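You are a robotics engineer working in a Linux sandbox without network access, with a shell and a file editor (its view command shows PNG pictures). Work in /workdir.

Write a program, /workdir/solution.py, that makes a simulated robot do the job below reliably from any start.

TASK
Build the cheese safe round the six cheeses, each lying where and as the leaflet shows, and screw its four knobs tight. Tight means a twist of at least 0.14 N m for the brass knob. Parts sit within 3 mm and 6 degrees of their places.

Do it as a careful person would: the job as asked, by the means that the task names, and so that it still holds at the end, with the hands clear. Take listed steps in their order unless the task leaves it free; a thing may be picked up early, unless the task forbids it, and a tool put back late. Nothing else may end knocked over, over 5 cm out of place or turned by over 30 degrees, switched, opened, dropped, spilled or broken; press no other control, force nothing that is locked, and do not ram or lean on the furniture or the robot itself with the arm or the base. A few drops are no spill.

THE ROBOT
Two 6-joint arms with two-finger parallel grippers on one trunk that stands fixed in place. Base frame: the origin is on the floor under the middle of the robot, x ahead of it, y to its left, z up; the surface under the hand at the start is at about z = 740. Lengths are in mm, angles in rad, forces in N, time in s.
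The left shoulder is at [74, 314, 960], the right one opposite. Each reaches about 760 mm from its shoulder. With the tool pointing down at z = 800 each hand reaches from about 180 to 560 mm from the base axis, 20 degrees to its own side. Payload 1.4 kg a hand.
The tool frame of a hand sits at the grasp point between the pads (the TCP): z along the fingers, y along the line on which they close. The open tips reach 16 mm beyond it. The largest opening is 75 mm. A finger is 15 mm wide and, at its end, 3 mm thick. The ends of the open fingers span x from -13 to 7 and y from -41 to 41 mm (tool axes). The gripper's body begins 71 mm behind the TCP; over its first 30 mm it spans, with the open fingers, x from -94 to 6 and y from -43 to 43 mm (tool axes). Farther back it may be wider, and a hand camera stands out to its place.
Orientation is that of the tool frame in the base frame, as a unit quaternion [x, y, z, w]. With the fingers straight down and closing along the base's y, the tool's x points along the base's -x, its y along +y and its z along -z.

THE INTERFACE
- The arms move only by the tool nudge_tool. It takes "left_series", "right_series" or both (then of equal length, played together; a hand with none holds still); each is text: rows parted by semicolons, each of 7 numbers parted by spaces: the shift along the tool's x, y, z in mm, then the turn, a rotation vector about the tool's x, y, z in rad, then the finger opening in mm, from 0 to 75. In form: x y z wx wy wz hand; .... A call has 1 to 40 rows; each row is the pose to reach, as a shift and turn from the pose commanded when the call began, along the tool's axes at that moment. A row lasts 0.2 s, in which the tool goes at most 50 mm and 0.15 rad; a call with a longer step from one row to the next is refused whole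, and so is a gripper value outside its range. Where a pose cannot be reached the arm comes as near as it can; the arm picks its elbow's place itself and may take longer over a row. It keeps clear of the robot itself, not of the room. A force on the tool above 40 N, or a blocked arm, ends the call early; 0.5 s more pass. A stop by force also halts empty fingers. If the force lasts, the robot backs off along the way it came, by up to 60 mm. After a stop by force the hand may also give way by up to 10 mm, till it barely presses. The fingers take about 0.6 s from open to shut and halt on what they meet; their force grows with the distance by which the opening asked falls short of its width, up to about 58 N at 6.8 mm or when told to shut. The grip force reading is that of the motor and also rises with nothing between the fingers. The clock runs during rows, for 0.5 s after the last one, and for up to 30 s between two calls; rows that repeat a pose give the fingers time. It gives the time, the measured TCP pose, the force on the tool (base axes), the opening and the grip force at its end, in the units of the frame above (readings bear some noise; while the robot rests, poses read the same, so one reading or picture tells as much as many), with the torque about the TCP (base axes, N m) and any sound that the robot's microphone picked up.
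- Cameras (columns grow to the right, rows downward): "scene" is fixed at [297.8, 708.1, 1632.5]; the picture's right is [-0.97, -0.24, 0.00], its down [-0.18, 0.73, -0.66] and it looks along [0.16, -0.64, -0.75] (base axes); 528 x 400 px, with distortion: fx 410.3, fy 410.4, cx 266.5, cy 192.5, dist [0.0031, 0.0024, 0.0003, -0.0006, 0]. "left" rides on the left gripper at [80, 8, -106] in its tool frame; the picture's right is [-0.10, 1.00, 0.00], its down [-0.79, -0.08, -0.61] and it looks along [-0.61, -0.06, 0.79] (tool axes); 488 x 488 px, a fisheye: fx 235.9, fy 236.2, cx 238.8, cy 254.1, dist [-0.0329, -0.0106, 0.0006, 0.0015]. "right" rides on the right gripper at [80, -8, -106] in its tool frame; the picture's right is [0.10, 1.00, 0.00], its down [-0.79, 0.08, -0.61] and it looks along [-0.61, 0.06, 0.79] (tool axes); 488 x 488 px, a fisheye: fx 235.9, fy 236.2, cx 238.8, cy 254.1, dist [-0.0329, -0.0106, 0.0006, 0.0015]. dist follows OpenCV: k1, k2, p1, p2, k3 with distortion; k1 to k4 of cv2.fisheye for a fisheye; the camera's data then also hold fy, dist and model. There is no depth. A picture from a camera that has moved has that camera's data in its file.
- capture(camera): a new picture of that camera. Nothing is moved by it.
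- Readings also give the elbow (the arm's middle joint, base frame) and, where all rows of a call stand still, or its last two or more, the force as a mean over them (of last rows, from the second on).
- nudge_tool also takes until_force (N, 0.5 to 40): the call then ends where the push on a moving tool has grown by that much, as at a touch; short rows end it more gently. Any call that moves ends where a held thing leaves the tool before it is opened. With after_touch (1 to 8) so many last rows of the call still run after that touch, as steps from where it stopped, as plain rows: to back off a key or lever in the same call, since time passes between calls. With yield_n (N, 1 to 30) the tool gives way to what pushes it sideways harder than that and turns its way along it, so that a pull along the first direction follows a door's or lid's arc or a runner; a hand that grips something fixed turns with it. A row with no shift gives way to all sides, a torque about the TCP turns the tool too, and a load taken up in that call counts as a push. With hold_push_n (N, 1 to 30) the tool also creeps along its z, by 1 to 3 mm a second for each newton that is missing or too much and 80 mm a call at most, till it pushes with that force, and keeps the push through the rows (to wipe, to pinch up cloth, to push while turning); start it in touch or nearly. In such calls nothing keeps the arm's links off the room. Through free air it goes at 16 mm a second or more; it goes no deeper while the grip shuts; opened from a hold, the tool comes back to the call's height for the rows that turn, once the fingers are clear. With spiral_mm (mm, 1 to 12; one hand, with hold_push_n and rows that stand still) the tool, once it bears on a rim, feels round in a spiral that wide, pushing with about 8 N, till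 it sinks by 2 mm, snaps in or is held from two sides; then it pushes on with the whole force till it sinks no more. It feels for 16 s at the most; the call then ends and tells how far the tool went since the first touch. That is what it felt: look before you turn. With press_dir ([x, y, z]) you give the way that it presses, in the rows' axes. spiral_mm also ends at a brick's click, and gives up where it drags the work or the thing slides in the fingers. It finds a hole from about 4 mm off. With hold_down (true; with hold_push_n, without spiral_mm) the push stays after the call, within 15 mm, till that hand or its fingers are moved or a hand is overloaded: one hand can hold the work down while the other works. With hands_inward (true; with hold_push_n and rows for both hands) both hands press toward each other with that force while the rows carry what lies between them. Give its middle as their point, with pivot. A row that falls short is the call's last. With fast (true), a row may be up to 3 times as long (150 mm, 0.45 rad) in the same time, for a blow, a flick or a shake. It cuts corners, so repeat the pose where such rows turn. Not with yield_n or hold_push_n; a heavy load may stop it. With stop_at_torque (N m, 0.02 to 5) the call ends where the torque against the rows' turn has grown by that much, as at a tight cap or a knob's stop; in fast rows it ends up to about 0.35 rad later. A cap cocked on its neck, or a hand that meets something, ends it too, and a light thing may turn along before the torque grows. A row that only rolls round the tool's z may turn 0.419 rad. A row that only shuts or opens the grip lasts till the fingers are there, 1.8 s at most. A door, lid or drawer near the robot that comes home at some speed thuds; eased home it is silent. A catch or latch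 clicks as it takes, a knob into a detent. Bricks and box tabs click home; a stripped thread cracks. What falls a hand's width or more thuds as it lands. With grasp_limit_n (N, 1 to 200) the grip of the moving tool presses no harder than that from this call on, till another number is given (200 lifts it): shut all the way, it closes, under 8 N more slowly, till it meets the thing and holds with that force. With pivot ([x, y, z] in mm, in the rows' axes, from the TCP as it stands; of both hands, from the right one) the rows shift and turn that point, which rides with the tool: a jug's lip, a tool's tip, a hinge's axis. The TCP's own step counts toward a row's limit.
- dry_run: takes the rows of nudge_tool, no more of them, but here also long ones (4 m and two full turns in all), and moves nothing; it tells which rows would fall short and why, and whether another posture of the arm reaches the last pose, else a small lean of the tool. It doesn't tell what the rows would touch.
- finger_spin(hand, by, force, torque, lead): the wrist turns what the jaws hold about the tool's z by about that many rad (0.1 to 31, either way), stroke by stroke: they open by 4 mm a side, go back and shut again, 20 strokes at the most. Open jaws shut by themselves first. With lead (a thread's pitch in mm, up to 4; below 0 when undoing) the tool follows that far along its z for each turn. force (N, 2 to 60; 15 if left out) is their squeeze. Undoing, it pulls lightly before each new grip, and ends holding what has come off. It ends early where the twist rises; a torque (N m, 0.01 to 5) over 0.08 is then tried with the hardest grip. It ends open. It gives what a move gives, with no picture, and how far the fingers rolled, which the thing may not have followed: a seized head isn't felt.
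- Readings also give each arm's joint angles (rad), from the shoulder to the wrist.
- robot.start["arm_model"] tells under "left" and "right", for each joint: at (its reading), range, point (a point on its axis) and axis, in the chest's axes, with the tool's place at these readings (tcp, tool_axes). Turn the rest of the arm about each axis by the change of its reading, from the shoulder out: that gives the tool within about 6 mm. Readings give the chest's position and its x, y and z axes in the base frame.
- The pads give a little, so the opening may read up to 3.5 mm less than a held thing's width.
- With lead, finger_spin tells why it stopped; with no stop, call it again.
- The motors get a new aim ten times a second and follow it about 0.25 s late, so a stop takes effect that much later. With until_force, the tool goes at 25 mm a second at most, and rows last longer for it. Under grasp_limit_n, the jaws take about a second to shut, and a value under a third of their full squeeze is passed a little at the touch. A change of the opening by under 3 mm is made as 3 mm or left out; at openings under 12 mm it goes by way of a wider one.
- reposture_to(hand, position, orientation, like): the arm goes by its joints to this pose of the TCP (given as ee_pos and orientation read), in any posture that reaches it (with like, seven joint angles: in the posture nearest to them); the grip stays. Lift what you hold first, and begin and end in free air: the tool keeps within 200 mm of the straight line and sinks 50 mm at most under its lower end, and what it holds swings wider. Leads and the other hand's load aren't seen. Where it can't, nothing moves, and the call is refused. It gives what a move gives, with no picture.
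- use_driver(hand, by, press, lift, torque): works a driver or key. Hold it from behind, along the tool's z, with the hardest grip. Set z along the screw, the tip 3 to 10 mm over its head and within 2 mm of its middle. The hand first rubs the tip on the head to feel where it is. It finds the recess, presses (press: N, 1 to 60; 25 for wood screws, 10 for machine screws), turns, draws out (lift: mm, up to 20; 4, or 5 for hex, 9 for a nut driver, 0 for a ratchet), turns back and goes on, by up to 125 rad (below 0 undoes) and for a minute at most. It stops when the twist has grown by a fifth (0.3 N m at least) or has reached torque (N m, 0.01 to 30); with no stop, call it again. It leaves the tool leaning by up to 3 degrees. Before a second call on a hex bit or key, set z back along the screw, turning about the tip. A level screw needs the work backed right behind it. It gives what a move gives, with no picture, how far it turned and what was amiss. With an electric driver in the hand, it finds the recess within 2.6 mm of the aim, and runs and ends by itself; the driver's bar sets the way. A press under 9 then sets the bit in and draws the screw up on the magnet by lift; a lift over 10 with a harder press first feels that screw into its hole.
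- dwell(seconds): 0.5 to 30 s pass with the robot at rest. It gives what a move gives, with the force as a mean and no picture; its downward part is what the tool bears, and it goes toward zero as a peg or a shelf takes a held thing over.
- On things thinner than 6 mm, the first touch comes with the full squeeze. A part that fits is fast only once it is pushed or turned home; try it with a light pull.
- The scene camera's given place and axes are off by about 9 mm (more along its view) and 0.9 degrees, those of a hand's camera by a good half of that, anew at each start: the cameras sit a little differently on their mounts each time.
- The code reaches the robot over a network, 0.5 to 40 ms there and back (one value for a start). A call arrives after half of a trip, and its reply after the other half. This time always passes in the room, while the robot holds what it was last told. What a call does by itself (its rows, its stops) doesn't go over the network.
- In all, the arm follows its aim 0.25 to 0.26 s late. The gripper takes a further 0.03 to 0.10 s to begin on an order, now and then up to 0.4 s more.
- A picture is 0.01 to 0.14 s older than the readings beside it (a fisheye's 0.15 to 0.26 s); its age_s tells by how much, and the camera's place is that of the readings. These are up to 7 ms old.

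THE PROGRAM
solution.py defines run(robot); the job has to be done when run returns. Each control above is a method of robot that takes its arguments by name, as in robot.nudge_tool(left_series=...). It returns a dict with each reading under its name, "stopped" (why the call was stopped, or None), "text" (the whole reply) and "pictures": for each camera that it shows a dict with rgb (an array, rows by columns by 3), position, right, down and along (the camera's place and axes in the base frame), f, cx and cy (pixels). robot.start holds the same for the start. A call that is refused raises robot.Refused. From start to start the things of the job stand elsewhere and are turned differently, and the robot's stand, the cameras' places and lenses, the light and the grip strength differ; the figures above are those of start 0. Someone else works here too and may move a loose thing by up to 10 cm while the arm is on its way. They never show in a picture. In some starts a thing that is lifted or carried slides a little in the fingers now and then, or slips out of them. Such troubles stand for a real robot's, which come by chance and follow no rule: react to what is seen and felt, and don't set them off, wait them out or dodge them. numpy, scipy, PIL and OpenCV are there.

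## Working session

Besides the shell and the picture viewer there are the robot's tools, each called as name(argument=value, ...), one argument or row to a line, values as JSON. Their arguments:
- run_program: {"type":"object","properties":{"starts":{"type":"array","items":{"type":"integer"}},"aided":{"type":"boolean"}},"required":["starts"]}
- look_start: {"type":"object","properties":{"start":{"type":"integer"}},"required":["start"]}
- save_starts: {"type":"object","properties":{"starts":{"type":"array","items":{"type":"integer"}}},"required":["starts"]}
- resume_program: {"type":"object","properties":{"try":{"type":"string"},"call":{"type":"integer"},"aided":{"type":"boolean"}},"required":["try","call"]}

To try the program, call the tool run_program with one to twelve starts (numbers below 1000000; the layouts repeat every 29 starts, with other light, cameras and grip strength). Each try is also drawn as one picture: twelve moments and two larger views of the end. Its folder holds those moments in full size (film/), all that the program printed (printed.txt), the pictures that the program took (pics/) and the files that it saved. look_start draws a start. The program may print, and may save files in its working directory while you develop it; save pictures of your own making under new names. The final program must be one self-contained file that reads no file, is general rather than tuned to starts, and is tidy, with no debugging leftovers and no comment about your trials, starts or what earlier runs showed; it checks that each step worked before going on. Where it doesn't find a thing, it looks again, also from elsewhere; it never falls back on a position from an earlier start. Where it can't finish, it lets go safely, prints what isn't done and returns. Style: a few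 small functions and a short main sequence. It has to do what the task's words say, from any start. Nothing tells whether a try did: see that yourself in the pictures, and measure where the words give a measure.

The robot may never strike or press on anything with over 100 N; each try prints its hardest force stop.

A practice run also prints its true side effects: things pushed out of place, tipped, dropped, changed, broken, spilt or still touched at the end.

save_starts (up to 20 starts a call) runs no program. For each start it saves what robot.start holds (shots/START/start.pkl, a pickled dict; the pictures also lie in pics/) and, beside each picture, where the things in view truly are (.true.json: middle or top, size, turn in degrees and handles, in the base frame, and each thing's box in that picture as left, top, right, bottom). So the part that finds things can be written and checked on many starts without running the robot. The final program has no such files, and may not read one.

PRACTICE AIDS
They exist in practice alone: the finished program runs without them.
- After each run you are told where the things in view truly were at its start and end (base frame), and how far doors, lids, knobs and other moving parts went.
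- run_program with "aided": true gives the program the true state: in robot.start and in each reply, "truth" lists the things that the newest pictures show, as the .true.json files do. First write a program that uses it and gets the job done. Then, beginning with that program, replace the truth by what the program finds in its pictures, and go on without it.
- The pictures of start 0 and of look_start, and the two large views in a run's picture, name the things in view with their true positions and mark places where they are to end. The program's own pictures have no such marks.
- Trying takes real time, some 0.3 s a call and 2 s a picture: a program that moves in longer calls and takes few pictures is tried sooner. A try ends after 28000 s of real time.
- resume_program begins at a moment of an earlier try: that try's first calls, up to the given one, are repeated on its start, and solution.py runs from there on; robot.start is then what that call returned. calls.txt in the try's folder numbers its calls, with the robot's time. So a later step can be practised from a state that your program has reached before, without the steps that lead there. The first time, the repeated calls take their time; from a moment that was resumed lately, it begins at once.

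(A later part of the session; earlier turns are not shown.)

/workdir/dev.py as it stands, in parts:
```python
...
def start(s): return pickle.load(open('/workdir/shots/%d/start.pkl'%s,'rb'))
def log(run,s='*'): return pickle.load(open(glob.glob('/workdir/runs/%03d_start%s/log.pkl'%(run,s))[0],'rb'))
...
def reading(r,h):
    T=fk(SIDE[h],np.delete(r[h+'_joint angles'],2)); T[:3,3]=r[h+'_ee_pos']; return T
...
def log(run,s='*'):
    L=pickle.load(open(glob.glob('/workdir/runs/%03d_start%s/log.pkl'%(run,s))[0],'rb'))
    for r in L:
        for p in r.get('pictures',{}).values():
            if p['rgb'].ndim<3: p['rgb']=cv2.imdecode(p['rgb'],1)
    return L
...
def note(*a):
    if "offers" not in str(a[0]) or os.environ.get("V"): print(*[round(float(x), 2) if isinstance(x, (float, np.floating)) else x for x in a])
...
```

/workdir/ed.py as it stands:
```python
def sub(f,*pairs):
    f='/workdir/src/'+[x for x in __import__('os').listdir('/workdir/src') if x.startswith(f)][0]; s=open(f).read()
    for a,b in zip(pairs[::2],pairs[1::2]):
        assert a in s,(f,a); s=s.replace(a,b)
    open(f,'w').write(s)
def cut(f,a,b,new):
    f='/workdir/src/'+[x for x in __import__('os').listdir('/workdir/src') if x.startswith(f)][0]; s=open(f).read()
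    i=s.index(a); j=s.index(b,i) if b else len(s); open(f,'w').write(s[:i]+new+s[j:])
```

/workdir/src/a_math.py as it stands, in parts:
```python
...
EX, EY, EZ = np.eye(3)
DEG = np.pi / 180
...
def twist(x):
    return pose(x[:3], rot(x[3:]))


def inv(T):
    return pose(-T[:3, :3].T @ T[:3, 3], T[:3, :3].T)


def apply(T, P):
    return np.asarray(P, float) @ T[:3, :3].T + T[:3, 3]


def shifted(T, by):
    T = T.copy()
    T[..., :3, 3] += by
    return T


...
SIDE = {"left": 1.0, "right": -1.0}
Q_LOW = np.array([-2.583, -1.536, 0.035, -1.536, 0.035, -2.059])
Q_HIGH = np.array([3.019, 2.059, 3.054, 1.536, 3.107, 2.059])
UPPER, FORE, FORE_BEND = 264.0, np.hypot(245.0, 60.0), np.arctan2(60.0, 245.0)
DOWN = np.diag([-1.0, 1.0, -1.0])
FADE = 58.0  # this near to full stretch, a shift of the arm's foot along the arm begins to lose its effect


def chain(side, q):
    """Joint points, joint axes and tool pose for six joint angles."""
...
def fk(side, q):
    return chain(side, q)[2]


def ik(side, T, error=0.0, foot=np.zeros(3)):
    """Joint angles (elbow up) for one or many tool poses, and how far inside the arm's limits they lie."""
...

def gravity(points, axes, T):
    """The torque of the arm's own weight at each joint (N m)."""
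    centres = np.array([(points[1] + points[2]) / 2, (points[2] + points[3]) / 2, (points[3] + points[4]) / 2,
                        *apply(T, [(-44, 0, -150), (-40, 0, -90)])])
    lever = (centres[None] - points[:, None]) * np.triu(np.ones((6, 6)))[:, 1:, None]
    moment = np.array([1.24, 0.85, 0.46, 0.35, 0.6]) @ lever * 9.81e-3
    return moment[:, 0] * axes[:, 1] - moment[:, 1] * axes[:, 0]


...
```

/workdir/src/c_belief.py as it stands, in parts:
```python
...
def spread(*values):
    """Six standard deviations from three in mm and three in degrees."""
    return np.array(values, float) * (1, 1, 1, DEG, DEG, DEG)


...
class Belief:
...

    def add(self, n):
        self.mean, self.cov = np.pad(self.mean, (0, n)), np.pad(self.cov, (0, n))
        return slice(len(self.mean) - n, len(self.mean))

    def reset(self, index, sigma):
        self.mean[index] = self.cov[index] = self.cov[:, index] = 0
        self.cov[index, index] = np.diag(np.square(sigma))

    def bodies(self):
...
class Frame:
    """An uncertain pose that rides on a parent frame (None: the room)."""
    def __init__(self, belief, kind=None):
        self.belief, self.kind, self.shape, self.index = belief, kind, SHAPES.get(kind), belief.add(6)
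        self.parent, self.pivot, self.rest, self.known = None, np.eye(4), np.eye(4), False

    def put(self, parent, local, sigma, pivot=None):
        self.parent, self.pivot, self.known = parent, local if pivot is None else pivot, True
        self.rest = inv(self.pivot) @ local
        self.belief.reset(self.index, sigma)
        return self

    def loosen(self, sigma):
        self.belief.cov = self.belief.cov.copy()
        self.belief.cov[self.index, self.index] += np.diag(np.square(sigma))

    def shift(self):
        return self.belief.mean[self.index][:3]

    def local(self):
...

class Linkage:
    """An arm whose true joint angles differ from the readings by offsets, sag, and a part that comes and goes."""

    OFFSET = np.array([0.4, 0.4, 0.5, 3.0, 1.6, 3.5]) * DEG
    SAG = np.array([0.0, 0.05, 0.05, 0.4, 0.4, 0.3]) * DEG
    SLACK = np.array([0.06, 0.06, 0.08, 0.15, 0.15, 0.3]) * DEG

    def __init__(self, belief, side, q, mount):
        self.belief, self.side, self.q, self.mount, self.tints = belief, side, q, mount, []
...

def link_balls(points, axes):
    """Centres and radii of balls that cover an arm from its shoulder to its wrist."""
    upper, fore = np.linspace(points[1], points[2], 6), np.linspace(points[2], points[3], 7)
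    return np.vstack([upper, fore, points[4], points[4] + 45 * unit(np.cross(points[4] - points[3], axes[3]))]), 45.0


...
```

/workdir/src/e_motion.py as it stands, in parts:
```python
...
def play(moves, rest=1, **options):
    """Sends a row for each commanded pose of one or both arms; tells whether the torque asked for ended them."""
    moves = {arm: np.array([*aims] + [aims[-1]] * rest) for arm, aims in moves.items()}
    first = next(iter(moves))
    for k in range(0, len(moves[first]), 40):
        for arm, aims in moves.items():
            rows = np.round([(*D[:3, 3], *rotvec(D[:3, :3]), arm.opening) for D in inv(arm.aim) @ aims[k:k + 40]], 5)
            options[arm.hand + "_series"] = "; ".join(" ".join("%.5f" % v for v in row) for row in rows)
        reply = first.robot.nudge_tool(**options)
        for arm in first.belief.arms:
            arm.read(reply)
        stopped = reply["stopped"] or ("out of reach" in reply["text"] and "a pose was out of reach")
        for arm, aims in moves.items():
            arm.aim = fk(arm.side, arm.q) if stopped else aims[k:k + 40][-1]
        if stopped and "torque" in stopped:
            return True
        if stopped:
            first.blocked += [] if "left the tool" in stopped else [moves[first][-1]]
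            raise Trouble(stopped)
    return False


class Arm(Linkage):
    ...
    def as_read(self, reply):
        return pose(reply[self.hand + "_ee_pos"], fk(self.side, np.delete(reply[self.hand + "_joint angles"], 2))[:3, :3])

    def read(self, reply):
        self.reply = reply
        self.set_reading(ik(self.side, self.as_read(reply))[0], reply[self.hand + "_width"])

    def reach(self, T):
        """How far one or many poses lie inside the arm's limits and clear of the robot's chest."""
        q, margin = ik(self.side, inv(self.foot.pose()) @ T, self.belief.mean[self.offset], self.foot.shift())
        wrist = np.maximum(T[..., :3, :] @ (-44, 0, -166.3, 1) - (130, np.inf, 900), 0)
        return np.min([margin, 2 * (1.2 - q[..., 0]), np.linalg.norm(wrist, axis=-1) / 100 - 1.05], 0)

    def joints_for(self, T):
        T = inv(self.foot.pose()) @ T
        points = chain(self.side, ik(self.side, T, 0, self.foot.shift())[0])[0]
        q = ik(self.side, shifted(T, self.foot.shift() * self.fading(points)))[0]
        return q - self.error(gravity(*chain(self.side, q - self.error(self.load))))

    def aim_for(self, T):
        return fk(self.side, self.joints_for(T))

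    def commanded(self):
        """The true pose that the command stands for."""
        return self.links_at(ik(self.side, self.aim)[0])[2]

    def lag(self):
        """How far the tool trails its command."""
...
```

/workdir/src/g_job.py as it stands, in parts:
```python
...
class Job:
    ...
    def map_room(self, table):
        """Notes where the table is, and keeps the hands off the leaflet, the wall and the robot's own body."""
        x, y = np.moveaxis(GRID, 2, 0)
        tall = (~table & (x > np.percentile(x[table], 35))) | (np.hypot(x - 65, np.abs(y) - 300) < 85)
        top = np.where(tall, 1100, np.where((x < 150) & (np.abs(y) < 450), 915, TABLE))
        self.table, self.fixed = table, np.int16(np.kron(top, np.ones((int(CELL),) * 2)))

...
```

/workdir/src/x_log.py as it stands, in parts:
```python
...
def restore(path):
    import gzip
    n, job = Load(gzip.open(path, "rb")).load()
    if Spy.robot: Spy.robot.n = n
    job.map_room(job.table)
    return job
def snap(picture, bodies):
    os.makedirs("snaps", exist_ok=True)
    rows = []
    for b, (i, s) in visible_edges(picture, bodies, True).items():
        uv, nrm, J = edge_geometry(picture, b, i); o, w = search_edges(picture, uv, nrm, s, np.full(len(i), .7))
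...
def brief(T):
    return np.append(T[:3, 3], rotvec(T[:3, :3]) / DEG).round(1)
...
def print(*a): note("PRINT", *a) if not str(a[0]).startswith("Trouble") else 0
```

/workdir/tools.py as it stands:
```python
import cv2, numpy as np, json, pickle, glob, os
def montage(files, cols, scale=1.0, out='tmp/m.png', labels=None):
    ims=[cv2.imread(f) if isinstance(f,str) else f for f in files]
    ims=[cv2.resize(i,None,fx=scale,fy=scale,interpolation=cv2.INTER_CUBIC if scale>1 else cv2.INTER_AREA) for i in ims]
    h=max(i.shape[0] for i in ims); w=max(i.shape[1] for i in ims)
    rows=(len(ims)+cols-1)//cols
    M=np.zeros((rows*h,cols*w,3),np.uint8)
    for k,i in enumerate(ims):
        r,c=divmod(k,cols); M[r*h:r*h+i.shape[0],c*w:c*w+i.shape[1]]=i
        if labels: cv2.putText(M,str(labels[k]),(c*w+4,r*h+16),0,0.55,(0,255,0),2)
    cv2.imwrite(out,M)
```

```bash
cd /workdir && cat > z.py <<'E'
from dev import *
for run,st in ((35,13),(33,13),(35,0),(33,0)):
    L=log(run,st); S=start(st); aim={h:reading(S,h) for h in SIDE}; k=0; Q=[]
    for r in L:
        if r['call']!='nudge_tool': continue
        for h in SIDE:
            T=reading(r,h)
            if h+'_series' in r['args']:
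                v=np.array(r['args'][h+'_series'].split(';')[-1].split(),float)
                aim[h]=T if r['stopped'] or 'out of reach' in r['text'] else aim[h]@twist(v[:6])
                if r['stopped']: continue
                q=ik(SIDE[h],T)[0]; dq=ik(SIDE[h],aim[h])[0]-q
                if h==('left' if st==13 else 'right'): Q.append(q)
                if np.abs(dq).max()>1.6*DEG and not('left_series' in r['args'] and 'right_series' in r['args']) and k<14:
                    k+=1; print(run,st,r['n'],h[0],'q',np.round(q/DEG),'dq',(dq/DEG).round(1),'F',r[h+'_wrist_force'])
    print(np.round(np.min(Q,0)/DEG),np.round(np.max(Q,0)/DEG))
print(Q_LOW/DEG,Q_HIGH/DEG)
E
export OMP_NUM_THREADS=1; python z.py 2>&1 | tail -50 | cut -c1-200; grep -n "ik(" src/*.py | cut -c1-170
```

```text
35 13 651 l q [ 40.  31.  93.   7. 119.  31.] dq [-0.1  0.3  0.4  5.5 -2.6  0.1] F [3.1, 1.8, 8.9]
35 13 653 l q [ 40.  31.  93.   7. 119.  31.] dq [-0.1  0.3  0.4  5.5 -2.7  0.1] F [2.7, 1.2, 8.8]
35 13 670 l q [ 29.  62.  42.  23.  70. -27.] dq [-0.4 -0.7  3.5  4.9  0.9  0.8] F [0.1, 0.3, 6.8]
[-74. -21.  42. -47.  54. -96.] [ 60.  62. 150.  79. 124.  76.]
33 13 72 l q [ 31.  68.  42.  44. 101.  27.] dq [ 0.  -0.   1.8 -2.7  0.4 -0. ] F [-4.0, 2.4, 9.7]
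33 13 73 l q [ 31.  67.  45.  42. 101.  27.] dq [-0.1  1.   0.2 -2.1  0.5  0.1] F [-2.5, 1.0, 16.0]
33 13 74 l q [ 31.  67.  44.  43. 101.  27.] dq [-0.1  1.2  0.5 -2.8  0.6  0.3] F [-5.8, 2.5, 15.8]
33 13 75 l q [ 31.  67.  44.  42. 101.  26.] dq [-0.   1.3  0.5 -3.   0.6  0.5] F [-5.1, 2.1, 19.0]
33 13 76 l q [ 31.  67.  45.  41. 101.  26.] dq [-0.1  1.8 -0.4 -2.   0.4  0.5] F [-6.0, 1.6, 18.3]
33 13 77 l q [ 31.  67.  45.  41. 101.  27.] dq [-0.1  1.7 -0.4 -1.8  0.1  0.2] F [-5.6, 1.6, 17.3]
33 13 109 l q [35. 48. 80. 31. 99. 32.] dq [ 0.   1.  -0.2 -2.2  1.4 -0.2] F [-3.3, 2.0, 13.3]
33 13 110 l q [36. 48. 80. 31. 99. 32.] dq [-0.2  1.   0.2 -3.2  1.7 -0.1] F [-2.1, 2.3, 16.9]
33 13 111 l q [36. 48. 80. 31. 99. 31.] dq [-0.1  1.3  0.2 -3.4  1.7  0.1] F [-3.3, 1.4, 17.9]
33 13 112 l q [36. 48. 80. 31. 99. 31.] dq [-0.   1.3  0.1 -3.1  1.6  0.3] F [-2.4, 1.3, 19.7]
33 13 113 l q [ 36.  48.  80.  31. 100.  31.] dq [-0.1  1.3  0.1 -3.2  0.9  0.1] F [-3.3, 1.8, 16.2]
33 13 119 l q [36. 48. 80. 31. 99. 32.] dq [-0.   0.7  0.2 -1.8  0.8 -0.5] F [-1.2, 0.7, 11.5]
33 13 120 l q [36. 48. 80. 31. 99. 32.] dq [-0.   0.9  0.3 -2.5  1.1 -0.3] F [-3.2, 1.9, 12.5]
33 13 121 l q [36. 48. 80. 31. 99. 32.] dq [-0.1  1.1  0.1 -2.9  1.5 -0. ] F [-2.9, 1.0, 15.0]
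[-42.  -3.  42. -15.  76. -85.] [ 61.  68. 150.  78. 126.  61.]
35 0 172 r q [ 14.  37. 112.   3.  83.  -6.] dq [-0.3  0.2  0.7 -1.9  0.  -0.1] F [-5.8, -2.4, 11.2]
35 0 178 r q [ 10.  44.  97.  21.  70. -31.] dq [ 0.  -0.1 -0.3  0.3  0.5  2.5] F [-0.7, -0.2, 2.4]
35 0 179 r q [ 10.  41.  97.  24.  69. -34.] dq [-0.2 -0.3 -0.   0.   0.5  2.6] F [0.3, -0.6, 0.1]
35 0 181 r q [-36.  17.  80.  78.  88.  -7.] dq [-0.1 -3.   2.6  0.9  1.   3.1] F [1.1, -0.2, 0.9]
35 0 197 r q [ 10.  36. 105.  14.  74. -21.] dq [-0.   0.1 -0.6  0.2  1.3  2.8] F [-0.5, -0.8, 1.9]
35 0 199 r q [ 10.  34. 107.  13.  74. -21.] dq [ 0.1 -0.1 -0.4  0.4  1.5  3.1] F [1.3, -0.3, -0.9]
35 0 201 r q [ 11.  38. 105.  11.  74. -21.] dq [-0.1 -0.  -0.2  0.1  1.4  2.8] F [-1.3, -0.1, 0.4]
35 0 203 r q [ 11.  39. 105.  10.  75. -19.] dq [ 0.  -0.1 -0.5  0.6  1.7  3. ] F [0.3, -0.2, 0.3]
35 0 204 r q [ 11.  39. 105.  10.  75. -18.] dq [ 0.1 -0.  -0.7  0.9  1.7  2.9] F [0.7, -0.6, 0.2]
35 0 205 r q [ 11.  39. 105.  10.  75. -18.] dq [ 0.2  0.1 -0.8  1.2  1.8  3. ] F [-0.1, -0.7, -0.1]
35 0 206 r q [ 11.  39. 104.  11.  76. -18.] dq [-0.  -0.1 -0.4  0.8  1.3  2.8] F [1.3, 0.8, 0.7]
35 0 207 r q [ 11.  41. 105.   9.  76. -18.] dq [ 0.   0.4 -0.2 -0.1  1.3  2.8] F [-5.4, -1.9, 7.6]
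35 0 208 r q [ 11.  41. 105.   9.  75. -18.] dq [ 0.2  0.3 -0.2 -0.1  1.9  3. ] F [-2.8, -1.5, 8.0]
35 0 209 r q [ 11.  41. 104.  10.  76. -18.] dq [ 0.1  0.2  0.1 -0.5  1.8  3. ] F [-5.3, -2.6, 8.4]
[-44.   2.  58.  -5.  61. -98.] [ 41.  63. 122.  80. 110.  44.]
33 0 470 r q [22. 64. 36. 47. 88.  0.] dq [-0.   0.8 -1.8  0.4 -0.3 -0.2] F [-1.3, -0.4, -1.0]
33 0 477 r q [22. 61. 44. 39. 88.  0.] dq [ 0.1  0.9  0.4  1.9 -1.   0.6] F [-1.1, -1.7, 10.2]
33 0 479 r q [22. 61. 44. 39. 88.  0.] dq [ 0.1  0.7 -0.7  3.2 -1.   0.6] F [2.1, -0.2, 3.7]
33 0 480 r q [22. 57. 53. 33. 87.  0.] dq [ 0.1  0.1  0.4  2.  -0.7  0.4] F [2.4, 0.5, 3.6]
33 0 481 r q [22. 55. 57. 29. 87.  0.] dq [ 0.1  0.3 -0.1  2.4 -0.5  0.5] F [3.3, 0.0, 3.6]
33 0 482 r q [22. 56. 57. 29. 87.  1.] dq [ 0.1  0.2  0.3  1.8 -0.5  0.3] F [-0.8, -1.2, 0.6]
33 0 485 r q [22. 55. 57. 29. 87.  1.] dq [ 0.1  0.5 -0.3  2.1 -0.6  0.1] F [-1.3, -1.5, 0.9]
33 0 489 r q [22. 55. 60. 24. 87.  0.] dq [ 0.   0.8  0.1  1.7 -0.5  0.3] F [-1.7, -0.6, 7.5]
33 0 491 r q [22. 55. 59. 25. 87.  0.] dq [ 0.1  0.1  0.   2.1 -0.5  0.3] F [0.1, -0.5, 2.4]
33 0 492 r q [22. 51. 69. 16. 86.  0.] dq [ 0.1 -0.  -0.1  1.8 -0.2  0.4] F [1.1, -0.2, 3.1]
33 0 539 l q [ 20.  55.  31.  55.  54. -29.] dq [-0.   1.5 -2.4  2.2  0.1 -0.5] F [3.0, -0.8, 3.9]
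33 0 543 l q [ 18.  42.  64.  23.  45. -27.] dq [-0.   0.7 -0.4  2.  -0.  -0. ] F [2.7, -1.1, 3.3]
33 0 544 l q [ 17.  42.  67.  19.  44. -25.] dq [-0.1  0.6 -0.3  2.   0.  -0.1] F [0.8, -1.2, 2.7]
33 0 545 l q [ 17.  42.  68.  18.  43. -25.] dq [-0.1  0.5 -0.4  2.1  0.2  0.2] F [2.0, -1.3, 2.4]
[-45.   2.  36.   3.  69. -98.] [ 53.  70. 112.  82. 116.  93.]
[-147.99  -88.01    2.01  -88.01    2.01 -117.97] [172.98 117.97 174.98  88.01 178.02 117.97]
src/a_math.py:104:def ik(side, T, error=0.0, foot=np.zeros(3)):
src/c_belief.py:89:        points, axes, T = chain(side, ik(side, pose((400, 300 * side, 800), DOWN))[0])
src/e_motion.py:47:        super().__init__(belief, self.side, ik(self.side, self.aim)[0], mount)
src/e_motion.py:58:        self.set_reading(ik(self.side, self.as_read(reply))[0], reply[self.hand + "_width"])
src/e_motion.py:62:        q, margin = ik(self.side, inv(self.foot.pose()) @ T, self.belief.mean[self.offset], self.foot.shift())
src/e_motion.py:68:        points = chain(self.side, ik(self.side, T, 0, self.foot.shift())[0])[0]
src/e_motion.py:69:        q = ik(self.side, shifted(T, self.foot.shift() * self.fading(points)))[0]
src/e_motion.py:77:        return self.links_at(ik(self.side, self.aim)[0])[2]
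src/e_motion.py:129:        self.set_reading(ik(self.side, self.camera_of(data) @ inv(self.mount))[0], self.width)
src/f_plan.py:154:    ends, rng = np.array([ik(arm.side, arm.aim)[0], arm.joints_for(goal)]), np.random.default_rng(0)
src/f_plan.py:162:            via = ik(arm.side, shifted(T, rise * (EZ + inward)))[0]
src/g_job.py:72:    arm.follow(np.linspace(ik(arm.side, arm.aim)[0], arm.joints_for(T), 20))
src/h_main.py:420:        arm.follow(np.vstack([ik(arm.side, arm.aim)[0], path[k::-1]]), 2)
```

```bash
cd /workdir && mkdir -p old/src_035 && cp src/*.py old/src_035/ && cat fake.py && python - <<'E'
from ed import *
sub('a_','''FADE = 58.0  # this near to full stretch, a shift of the arm's foot along the arm begins to lose its effect
''','''STIFFNESS = np.array([230, 200, 220, 19, 12, 10])  # of the joints, in N m / rad
''')
cut('a_','def ik(side','def gravity','''def ik(side, T):
    """Joint angles (elbow up) for one or many tool poses; the arm is straight for those beyond its reach."""
    x, y, z = (T[..., :3, i] for i in range(3))
    wrist = T[..., :3, 3] - 44.0 * x - 166.3 * z - (60, 300 * side, 960)
    turn = np.arctan2(wrist[..., 1], wrist[..., 0])
    ahead, across = (np.stack([np.cos(a), np.sin(a), 0 * a], -1) for a in (turn, turn + np.pi / 2))
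    swing = np.arcsin(np.clip(np.sum(across * z, -1), -1, 1))
    pitch = np.arctan2(-np.sum(ahead * z, -1), -z[..., 2])
    roll = np.arctan2(-np.sum(across * x, -1), np.sum(across * y, -1))
    out, up = np.sum(ahead * wrist, -1) - 20 + 74 * np.sin(pitch), wrist[..., 2] + 74 * np.cos(pitch)
    bend = np.arccos(np.clip((out ** 2 + up ** 2 - UPPER ** 2 - FORE ** 2) / (2 * UPPER * FORE), -1, 1))
    shoulder = np.arctan2(out, up) - np.arctan2(FORE * np.sin(bend), UPPER + FORE * np.cos(bend))
    elbow = bend + FORE_BEND
    return np.stack([-side * turn, shoulder, elbow, pitch - shoulder - elbow + np.pi, side * swing + np.pi / 2,
                     side * roll], -1)


def leeway(q):
    """How far joint angles lie inside their limits; 100 mm short of full stretch counts as 1 rad."""
    spare = (UPPER + FORE) * (1 - np.cos(np.maximum(q[..., 2] - FORE_BEND, 0) / 2))
    return np.minimum(np.minimum(q - Q_LOW, Q_HIGH - q).min(-1), spare / 100)


def motions(points, axes, T):
    """How the tool shifts and turns with each joint."""
    return np.hstack([np.cross(axes, T[:3, 3] - points), axes]).T


''')
cut('c_','class Linkage','def link_balls','''def capped(turns, limit=0.15):
    return turns / np.maximum(np.abs(turns).max(-1, keepdims=True) / limit, 1)


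class Linkage:
    """An arm whose true joint angles differ from the readings.

    They do so by offsets, by sag, by slack that comes and goes, and by a trim: turns of the joints, capped in size,
    that shift the tool so that the readings are about true where the hand points down ahead of the shoulder.
    """

    OFFSET = np.array([0.35, 0.35, 0.4, 3.8, 1.6, 3.5]) * DEG
    SAG = np.array([0.0, 0.05, 0.04, 0.3, 0.45, 0.3]) * DEG
    SLACK = np.array([0.13, 0.08, 0.1, 0.2, 0.2, 0.3]) * DEG

    def __init__(self, belief, side, q, mount):
        self.belief, self.side, self.q, self.mount, self.tints = belief, side, q, mount, []
        self.offset, self.sag, self.slack, self.trim = (
            belief.add(sigma) for sigma in (self.OFFSET, 0.7 * self.SAG, self.SLACK, (3, 2.5, 3)))
        self.foot, self.camera = Frame(belief), Frame(belief).put(self, mount, spread(4, 4, 5, 0.4, 0.4, 0.4))
        self.parts = [Frame(belief, kind).put(self, np.eye(4), np.zeros(6)) for kind in ("finger+", "finger-", "palm")]
        self.foot.put(None, np.eye(4), spread(1.5, 1.5, 1.5, 0.25, 0.35, 0), pose((60, 300 * side, 920)))
        belief.mean[self.foot.index] = spread(0, 0, 0, 0, -0.85, 0)
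        tie = np.eye(len(belief.mean))
        tie[self.trim, self.offset] = -motions(*chain(side, ik(side, pose((400, 300 * side, 800), DOWN))))[:3]
        belief.cov = tie @ belief.cov @ tie.T
        self.set_reading(q, 75.0)
        belief.arms.append(self)

    def set_reading(self, q, width):
        b, keep = self.belief, np.exp(-np.abs(q - self.q).sum() / 0.6)
        b.mean[self.slack] *= keep
        b.cov[self.slack] *= keep
        b.cov[:, self.slack] *= keep
        b.cov[self.slack, self.slack] += np.diag(self.SLACK ** 2 * (1 - keep ** 2))
        self.q, self.width, self.cache = q, width, (None, None)
        for finger, sign in zip(self.parts, (1, -1)):
            finger.pivot = pose(sign * width / 2 * EY)

    def error(self, q):
        """How far the joints truly lie from these readings, and how that grows with the sag and with the trim."""
        x, links = self.belief.mean, chain(self.side, q)
        load = gravity(*links)
        trims = capped((x[self.trim] + np.eye(4, 3)) @ np.linalg.inv(motions(*links) + 1e-9 * np.eye(6))[:, :3].T)
        return x[self.offset] + x[self.slack] + (self.SAG + x[self.sag]) * load + trims[3], load, trims[:3] - trims[3]

    def links_at(self, q):
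        """The true joint points, joint axes and tool pose for some readings."""
        F, (points, axes, T) = self.foot.pose(), chain(self.side, q + self.error(q)[0])
        return apply(F, points), axes @ F[:3, :3].T, F @ T

    def links(self):
        if self.cache[0] != self.belief.mean.tobytes():
            self.cache = self.belief.mean.tobytes(), self.links_at(self.q)
        return self.cache[1]

    def pose(self):
        return self.links()[2]

    def jacobian(self):
        (points, axes, _), (_, load, trims) = self.links(), self.error(self.q)
        J, S = self.foot.jacobian(), motions(points, axes, np.eye(4))
        J[:, self.offset], J[:, self.slack], J[:, self.sag], J[:, self.trim] = S, S, S * load, S @ trims.T
        return J

    def rides_on(self, frame):
        return self is frame


''')
sub('c_','''    def add(self, n):
        self.mean, self.cov = np.pad(self.mean, (0, n)), np.pad(self.cov, (0, n))
        return slice(len(self.mean) - n, len(self.mean))

    def reset(self, index, sigma):
        self.mean[index] = self.cov[index] = self.cov[:, index] = 0
        self.cov[index, index] = np.diag(np.square(sigma))
''','''    def add(self, sigma):
        index = slice(len(self.mean), len(self.mean) + len(sigma))
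        self.mean, self.cov = np.pad(self.mean, (0, len(sigma))), np.pad(self.cov, (0, len(sigma)))
        self.loosen(index, sigma)
        return index

    def loosen(self, index, sigma):
        self.cov = self.cov.copy()
        self.cov[index, index] += np.diag(np.square(sigma))

    def reset(self, index, sigma):
        self.mean[index] = self.cov[index] = self.cov[:, index] = 0
        self.loosen(index, sigma)
''','belief.add(6)\n','belief.add(np.zeros(6))\n','''        self.belief.cov = self.belief.cov.copy()
        self.belief.cov[self.index, self.index] += np.diag(np.square(sigma))

    def shift(self):
        return self.belief.mean[self.index][:3]
''','''        self.belief.loosen(self.index, sigma)
''')
cut('e_','    def reach(self','    def commanded','''    def reach(self, T):
        """How far one or many poses lie inside the arm's limits and clear of the robot's chest."""
        wrist = np.maximum(T[..., :3, :] @ (-44, 0, -166.3, 1) - (130, np.inf, 900), 0)
        x, T = self.belief.mean, inv(self.foot.pose()) @ T
        true = ik(self.side, T)
        q = true - x[self.offset] - capped(true - ik(self.side, shifted(T, -x[self.trim])))
        return np.min([leeway(true) + 0.02, leeway(q), 2 * (1.2 - q[..., 0]), np.linalg.norm(wrist, axis=-1) / 100 - 1.05], 0)

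    def joints_for(self, T):
        q = true = ik(self.side, inv(self.foot.pose()) @ T)
        for _ in range(6):
            q = true - self.error(np.maximum(q, (-9, -9, FORE_BEND + 0.05, -9, -9, -9)))[0]
        return q

    def aim_for(self, T, push=(0, 0, 0)):
        """The command that holds the tool at a pose while it pushes with some force."""
        q = self.joints_for(T)
        return fk(self.side, q + push @ motions(*self.links_at(q))[:3] / 1000 / STIFFNESS)

''')
sub('e_','ik(self.side, self.aim)[0]','ik(self.side, self.aim)','self.as_read(reply))[0]','self.as_read(reply))','inv(self.mount))[0]','inv(self.mount))',
'''        for arm, aims in moves.items():
            arm.aim = fk(arm.side, arm.q) if stopped else aims[k:k + 40][-1]
''','''        for arm, aims in moves.items():
            arm.aim = aims[k:k + 40][-1]
            if stopped:
                arm.aim_anew()
''','''    def reach(self, T):''','''    def aim_anew(self):
        """Makes the present pose the command, which a stop has left a little unsure."""
        self.aim = fk(self.side, self.q)
        try:
            self.read(self.robot.reposture_to(
                hand=self.hand, position=self.aim[:3, 3].tolist(), like=self.reply[self.hand + "_joint angles"],
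                orientation=Rotation.from_matrix(self.aim[:3, :3]).as_quat().tolist()))
            note("  aim anew", self.hand, brief(inv(self.aim) @ fk(self.side, self.q)), self.reply["text"].split("\\n")[-1])
        except self.robot.Refused as refusal:
            print("The %s arm keeps its command: %s" % (self.hand, refusal))

    def reach(self, T):''')
sub('f_','ik(arm.side, arm.aim)[0]','ik(arm.side, arm.aim)','(EZ + inward)))[0]','(EZ + inward)))')
sub('g_','ik(arm.side, arm.aim)[0]','ik(arm.side, arm.aim)')
sub('h_','ik(arm.side, arm.aim)[0]','ik(arm.side, arm.aim)')
sub('x_log','''    job.map_room(job.table)
''','''    job.map_room(job.table)
    for arm in job.arms:
        if not hasattr(arm, "trim"):
            b = job.belief; arm.trim = b.add((1.5, 1.5, 1.5)); i = np.arange(len(b.mean)); f = arm.foot.index.start
            i[f:f + 3], i[arm.trim] = i[arm.trim].copy(), i[f:f + 3].copy(); b.mean, b.cov = b.mean[i], b.cov[np.ix_(i, i)]
''')
E
sed -i 's/ik(\([^()]*\(([^()]*\(([^()]*)[^()]*\)*)[^()]*\)*\))\[0\]/ik(\1)/g' dev.py fake.py; grep -n "ik(" dev.py fake.py | cut -c1-200
```

```text
"""Offline dry run of the planning with perfect arms: python fake.py run start [checkpoint]"""
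import dev,sys,time
from dev import *
G=vars(dev); LOG=[]
class R:
    class Refused(Exception): pass
def play(moves,rest=1,**o):
    for arm,aims in moves.items():
        last=arm.aim
        for T in aims:
            d,a=gap(last,T); last=T
            assert d<=(150 if o.get('fast') else 50) and a<=(.45 if o.get('fast') else .15),(d,a)
            if ik(arm.side,T)[1]<-.01: raise Trouble('FAKE out of reach %.2f'%ik(arm.side,T)[1])
        G['simt']+=.2*(len(aims)+rest)+.5
        arm.aim=aims[-1]; w=arm.opening or getattr(arm,'want',21)
        arm.set_reading(ik(arm.side,arm.aim)[0],w); arm.reply={arm.hand+'_moment':[0,0,.3],arm.hand+'_grip_force':0}
    if 'stop_at_torque' in o: G['simt']+=100; return True
    return False
def observe(arm,thing,*o): return .8
real_reach=dev.hover
def hover(job,arm,thing,g):
    real_reach(job,arm,thing,g); arm.want=8 if thing.kind in PANELS and GRASPS[thing.kind].width[g]<13 else GRASPS[thing.kind].width[g]
real_screw=dev.screw
def screw(job,knob):
    for a in job.arms: a.want=21
    real_screw(job,knob)
def note(*a):
    if str(a[0]).split()[0] in('PICK','TROUBLE','trouble','site','PULL','RACK','SCREW','NOT','SEARCH'): LOG.append(' '.join(str(round(float(x),1) if isinstance(x,(float,np.floating)) else x) for x in a))
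G.update(play=play,observe=observe,hover=hover,screw=screw,note=note,checkpoint=lambda *a:0,print=lambda *a:0,simt=0,search=lambda job:0)
def dry(run,s,name='survey'):
    job=ck(run,name,s); LOG.clear(); G['simt']=0; t=time.time()
    job.__dict__.setdefault("rack", job.things[4])
    for a in job.arms: a.robot=R; a.__dict__.setdefault('blocked',[])
    for th in job.missing(): print('missing',th.kind); job.things.remove(th)
    try:
        if name=='survey': dev.bring_base(job)
        dev.build(job); dev.stand_clear(job); res='ok'
    except Hopeless as e: res='FAILED %s'%e
    picks=[l.split() for l in LOG if l.startswith('PICK')]
    print(s,res,'picks',len(picks),'sim %d cpu %d'%(G['simt'],time.time()-t),[l for l in LOG if l.startswith(('site','PULL'))],[l[5:] for l in LOG if l.startswith(('RACK','SCREW'))],sorted({l for l in LOG if l.lower().startswith('trouble')}),flush=True)
    return job
if __name__=='__main__':
    for s in sys.argv[2].split(','):
        dry(int(sys.argv[1]),int(s))
        if len(sys.argv)>3: print('\n'.join(LOG))
dev.py:19:        T=reading(r,h); arms[h]=Linkage(b,SIDE[h],ik(SIDE[h],T),inv(T)@cam_pose(r['pictures'][h]))
dev.py:22:    arm.set_reading(ik(arm.side,cam_pose(p)@inv(arm.mount)),w); return Picture(p,arm)
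dev.py:54:        if o!=h: arms[o].set_reading(ik(SIDE[o],reading(last,o)),last[o+'_width'])
fake.py:13:            if ik(arm.side,T)[1]<-.01: raise Trouble('FAKE out of reach %.2f'%ik(arm.side,T)[1])
fake.py:16:        arm.set_reading(ik(arm.side,arm.aim),w); arm.reply={arm.hand+'_moment':[0,0,.3],arm.hand+'_grip_force':0}
```

```bash
cd /workdir && ls && wc -l src/* && cat src/a_math.py
```

```text
ba.py
boot.py
build.sh
det.py
dev.py
dev0.py
dims.py
ed.py
ev.py
fake.py
fit2.py
fit3.py
fit4.py
fit5.py
fitarm.py
go.sh
kin.py
lay.py
ms.py
old
pics
rep.sh
rp.py
runs
shots
solution.py
src
start0
study.py
study2.py
sv.py
tmp
tools.py
z.py
   145 src/a_math.py
   199 src/b_shapes.py
   325 src/c_belief.py
   164 src/d_find.py
   147 src/e_motion.py
   168 src/f_plan.py
   367 src/g_job.py
   474 src/h_main.py
    18 src/x2.py
    65 src/x_log.py
  2072 total
"""Builds the cheese safe with two arms, guided by the hand cameras.

Every part has a model. Its edges are fitted to each picture in one filter, which also learns the errors of the
arms and the camera mounts. Grasps and paths are planned on these models. Lengths are in mm, angles in rad.
"""
import itertools
from collections import namedtuple

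import cv2
import numpy as np
from scipy.spatial import ConvexHull
from scipy.spatial.transform import Rotation

EX, EY, EZ = np.eye(3)
DEG = np.pi / 180
TABLE = 740.0


# ---------------------------------------------------------------- poses

def unit(v):
    return v / (np.linalg.norm(v, axis=-1, keepdims=True) + 1e-12)


def rot(v):
    return cv2.Rodrigues(np.asarray(v, float))[0]


def rotvec(R):
    return Rotation.from_matrix(R).as_rotvec()


def pose(p=(0, 0, 0), R=None):
    T = np.eye(4)
    T[:3, 3] = p
    if R is not None:
        T[:3, :3] = R
    return T


def flat(x, y, z, yaw=0.0):
    return pose((x, y, z), rot(yaw * EZ))


def twist(x):
    return pose(x[:3], rot(x[3:]))


def inv(T):
    return pose(-T[:3, :3].T @ T[:3, 3], T[:3, :3].T)


def apply(T, P):
    return np.asarray(P, float) @ T[:3, :3].T + T[:3, 3]


def shifted(T, by):
    T = T.copy()
    T[..., :3, 3] += by
    return T


def yaw_of(T):
    return np.arctan2(T[1, 0], T[0, 0])


def gap(A, B):
    """The distance and the angle between two poses."""
    return np.linalg.norm(A[:3, 3] - B[:3, 3]), np.arccos(np.clip((np.sum(A[:3, :3] * B[:3, :3]) - 1) / 2, -1, 1))


def between(A, B, part):
    return pose(A[:3, 3] + (B[:3, 3] - A[:3, 3]) * part, rot(rotvec(B[:3, :3] @ A[:3, :3].T) * part) @ A[:3, :3])


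# ---------------------------------------------------------------- arm kinematics

SIDE = {"left": 1.0, "right": -1.0}
Q_LOW = np.array([-2.583, -1.536, 0.035, -1.536, 0.035, -2.059])
Q_HIGH = np.array([3.019, 2.059, 3.054, 1.536, 3.107, 2.059])
UPPER, FORE, FORE_BEND = 264.0, np.hypot(245.0, 60.0), np.arctan2(60.0, 245.0)
DOWN = np.diag([-1.0, 1.0, -1.0])
STIFFNESS = np.array([230, 200, 220, 19, 12, 10])  # of the joints, in N m / rad


def chain(side, q):
    """Joint points, joint axes and tool pose for six joint angles."""
    links = (((60, 300 * side, 960), -side * EZ, q[0]), ((20, 0, 0), EY, q[1]), ((0, 0, 264), EY, q[2] - np.pi / 2),
             ((245, 0, 60), EY, q[3] - np.pi / 2), ((0, 0, -74), side * EX, q[4] - np.pi / 2),
             ((0, 0, 0), side * EZ, q[5]))
    p, R, points, axes = np.zeros(3), np.eye(3), [], []
    for step, axis, angle in links:
        p = p + R @ step
        points.append(p)
        axes.append(R @ axis)
        R = R @ rot(axis * angle)
    return np.array(points), np.array(axes), pose(p + R @ (-44.0, 0, -166.3), R @ DOWN)


def fk(side, q):
    return chain(side, q)[2]


def ik(side, T):
    """Joint angles (elbow up) for one or many tool poses; the arm is straight for those beyond its reach."""
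    x, y, z = (T[..., :3, i] for i in range(3))
    wrist = T[..., :3, 3] - 44.0 * x - 166.3 * z - (60, 300 * side, 960)
    turn = np.arctan2(wrist[..., 1], wrist[..., 0])
    ahead, across = (np.stack([np.cos(a), np.sin(a), 0 * a], -1) for a in (turn, turn + np.pi / 2))
    swing = np.arcsin(np.clip(np.sum(across * z, -1), -1, 1))
    pitch = np.arctan2(-np.sum(ahead * z, -1), -z[..., 2])
    roll = np.arctan2(-np.sum(across * x, -1), np.sum(across * y, -1))
    out, up = np.sum(ahead * wrist, -1) - 20 + 74 * np.sin(pitch), wrist[..., 2] + 74 * np.cos(pitch)
    bend = np.arccos(np.clip((out ** 2 + up ** 2 - UPPER ** 2 - FORE ** 2) / (2 * UPPER * FORE), -1, 1))
    shoulder = np.arctan2(out, up) - np.arctan2(FORE * np.sin(bend), UPPER + FORE * np.cos(bend))
    elbow = bend + FORE_BEND
    return np.stack([-side * turn, shoulder, elbow, pitch - shoulder - elbow + np.pi, side * swing + np.pi / 2,
                     side * roll], -1)


def leeway(q):
    """How far joint angles lie inside their limits; 100 mm short of full stretch counts as 1 rad."""
    spare = (UPPER + FORE) * (1 - np.cos(np.maximum(q[..., 2] - FORE_BEND, 0) / 2))
    return np.minimum(np.minimum(q - Q_LOW, Q_HIGH - q).min(-1), spare / 100)


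def motions(points, axes, T):
    """How the tool shifts and turns with each joint."""
    return np.hstack([np.cross(axes, T[:3, 3] - points), axes]).T


def gravity(points, axes, T):
    """The torque of the arm's own weight at each joint (N m)."""
    centres = np.array([(points[1] + points[2]) / 2, (points[2] + points[3]) / 2, (points[3] + points[4]) / 2,
                        *apply(T, [(-44, 0, -150), (-40, 0, -90)])])
    lever = (centres[None] - points[:, None]) * np.triu(np.ones((6, 6)))[:, 1:, None]
    moment = np.array([1.24, 0.85, 0.46, 0.35, 0.6]) @ lever * 9.81e-3
    return moment[:, 0] * axes[:, 1] - moment[:, 1] * axes[:, 0]


def tool_frame(yaw, tilt=0.0, lean=0.0):
    """Fingers down with the camera behind them as seen along `yaw`, the tips swung ahead and to the left."""
    return rot(yaw * EZ) @ rot(-tilt * EY) @ rot(lean * EX) @ DOWN
```

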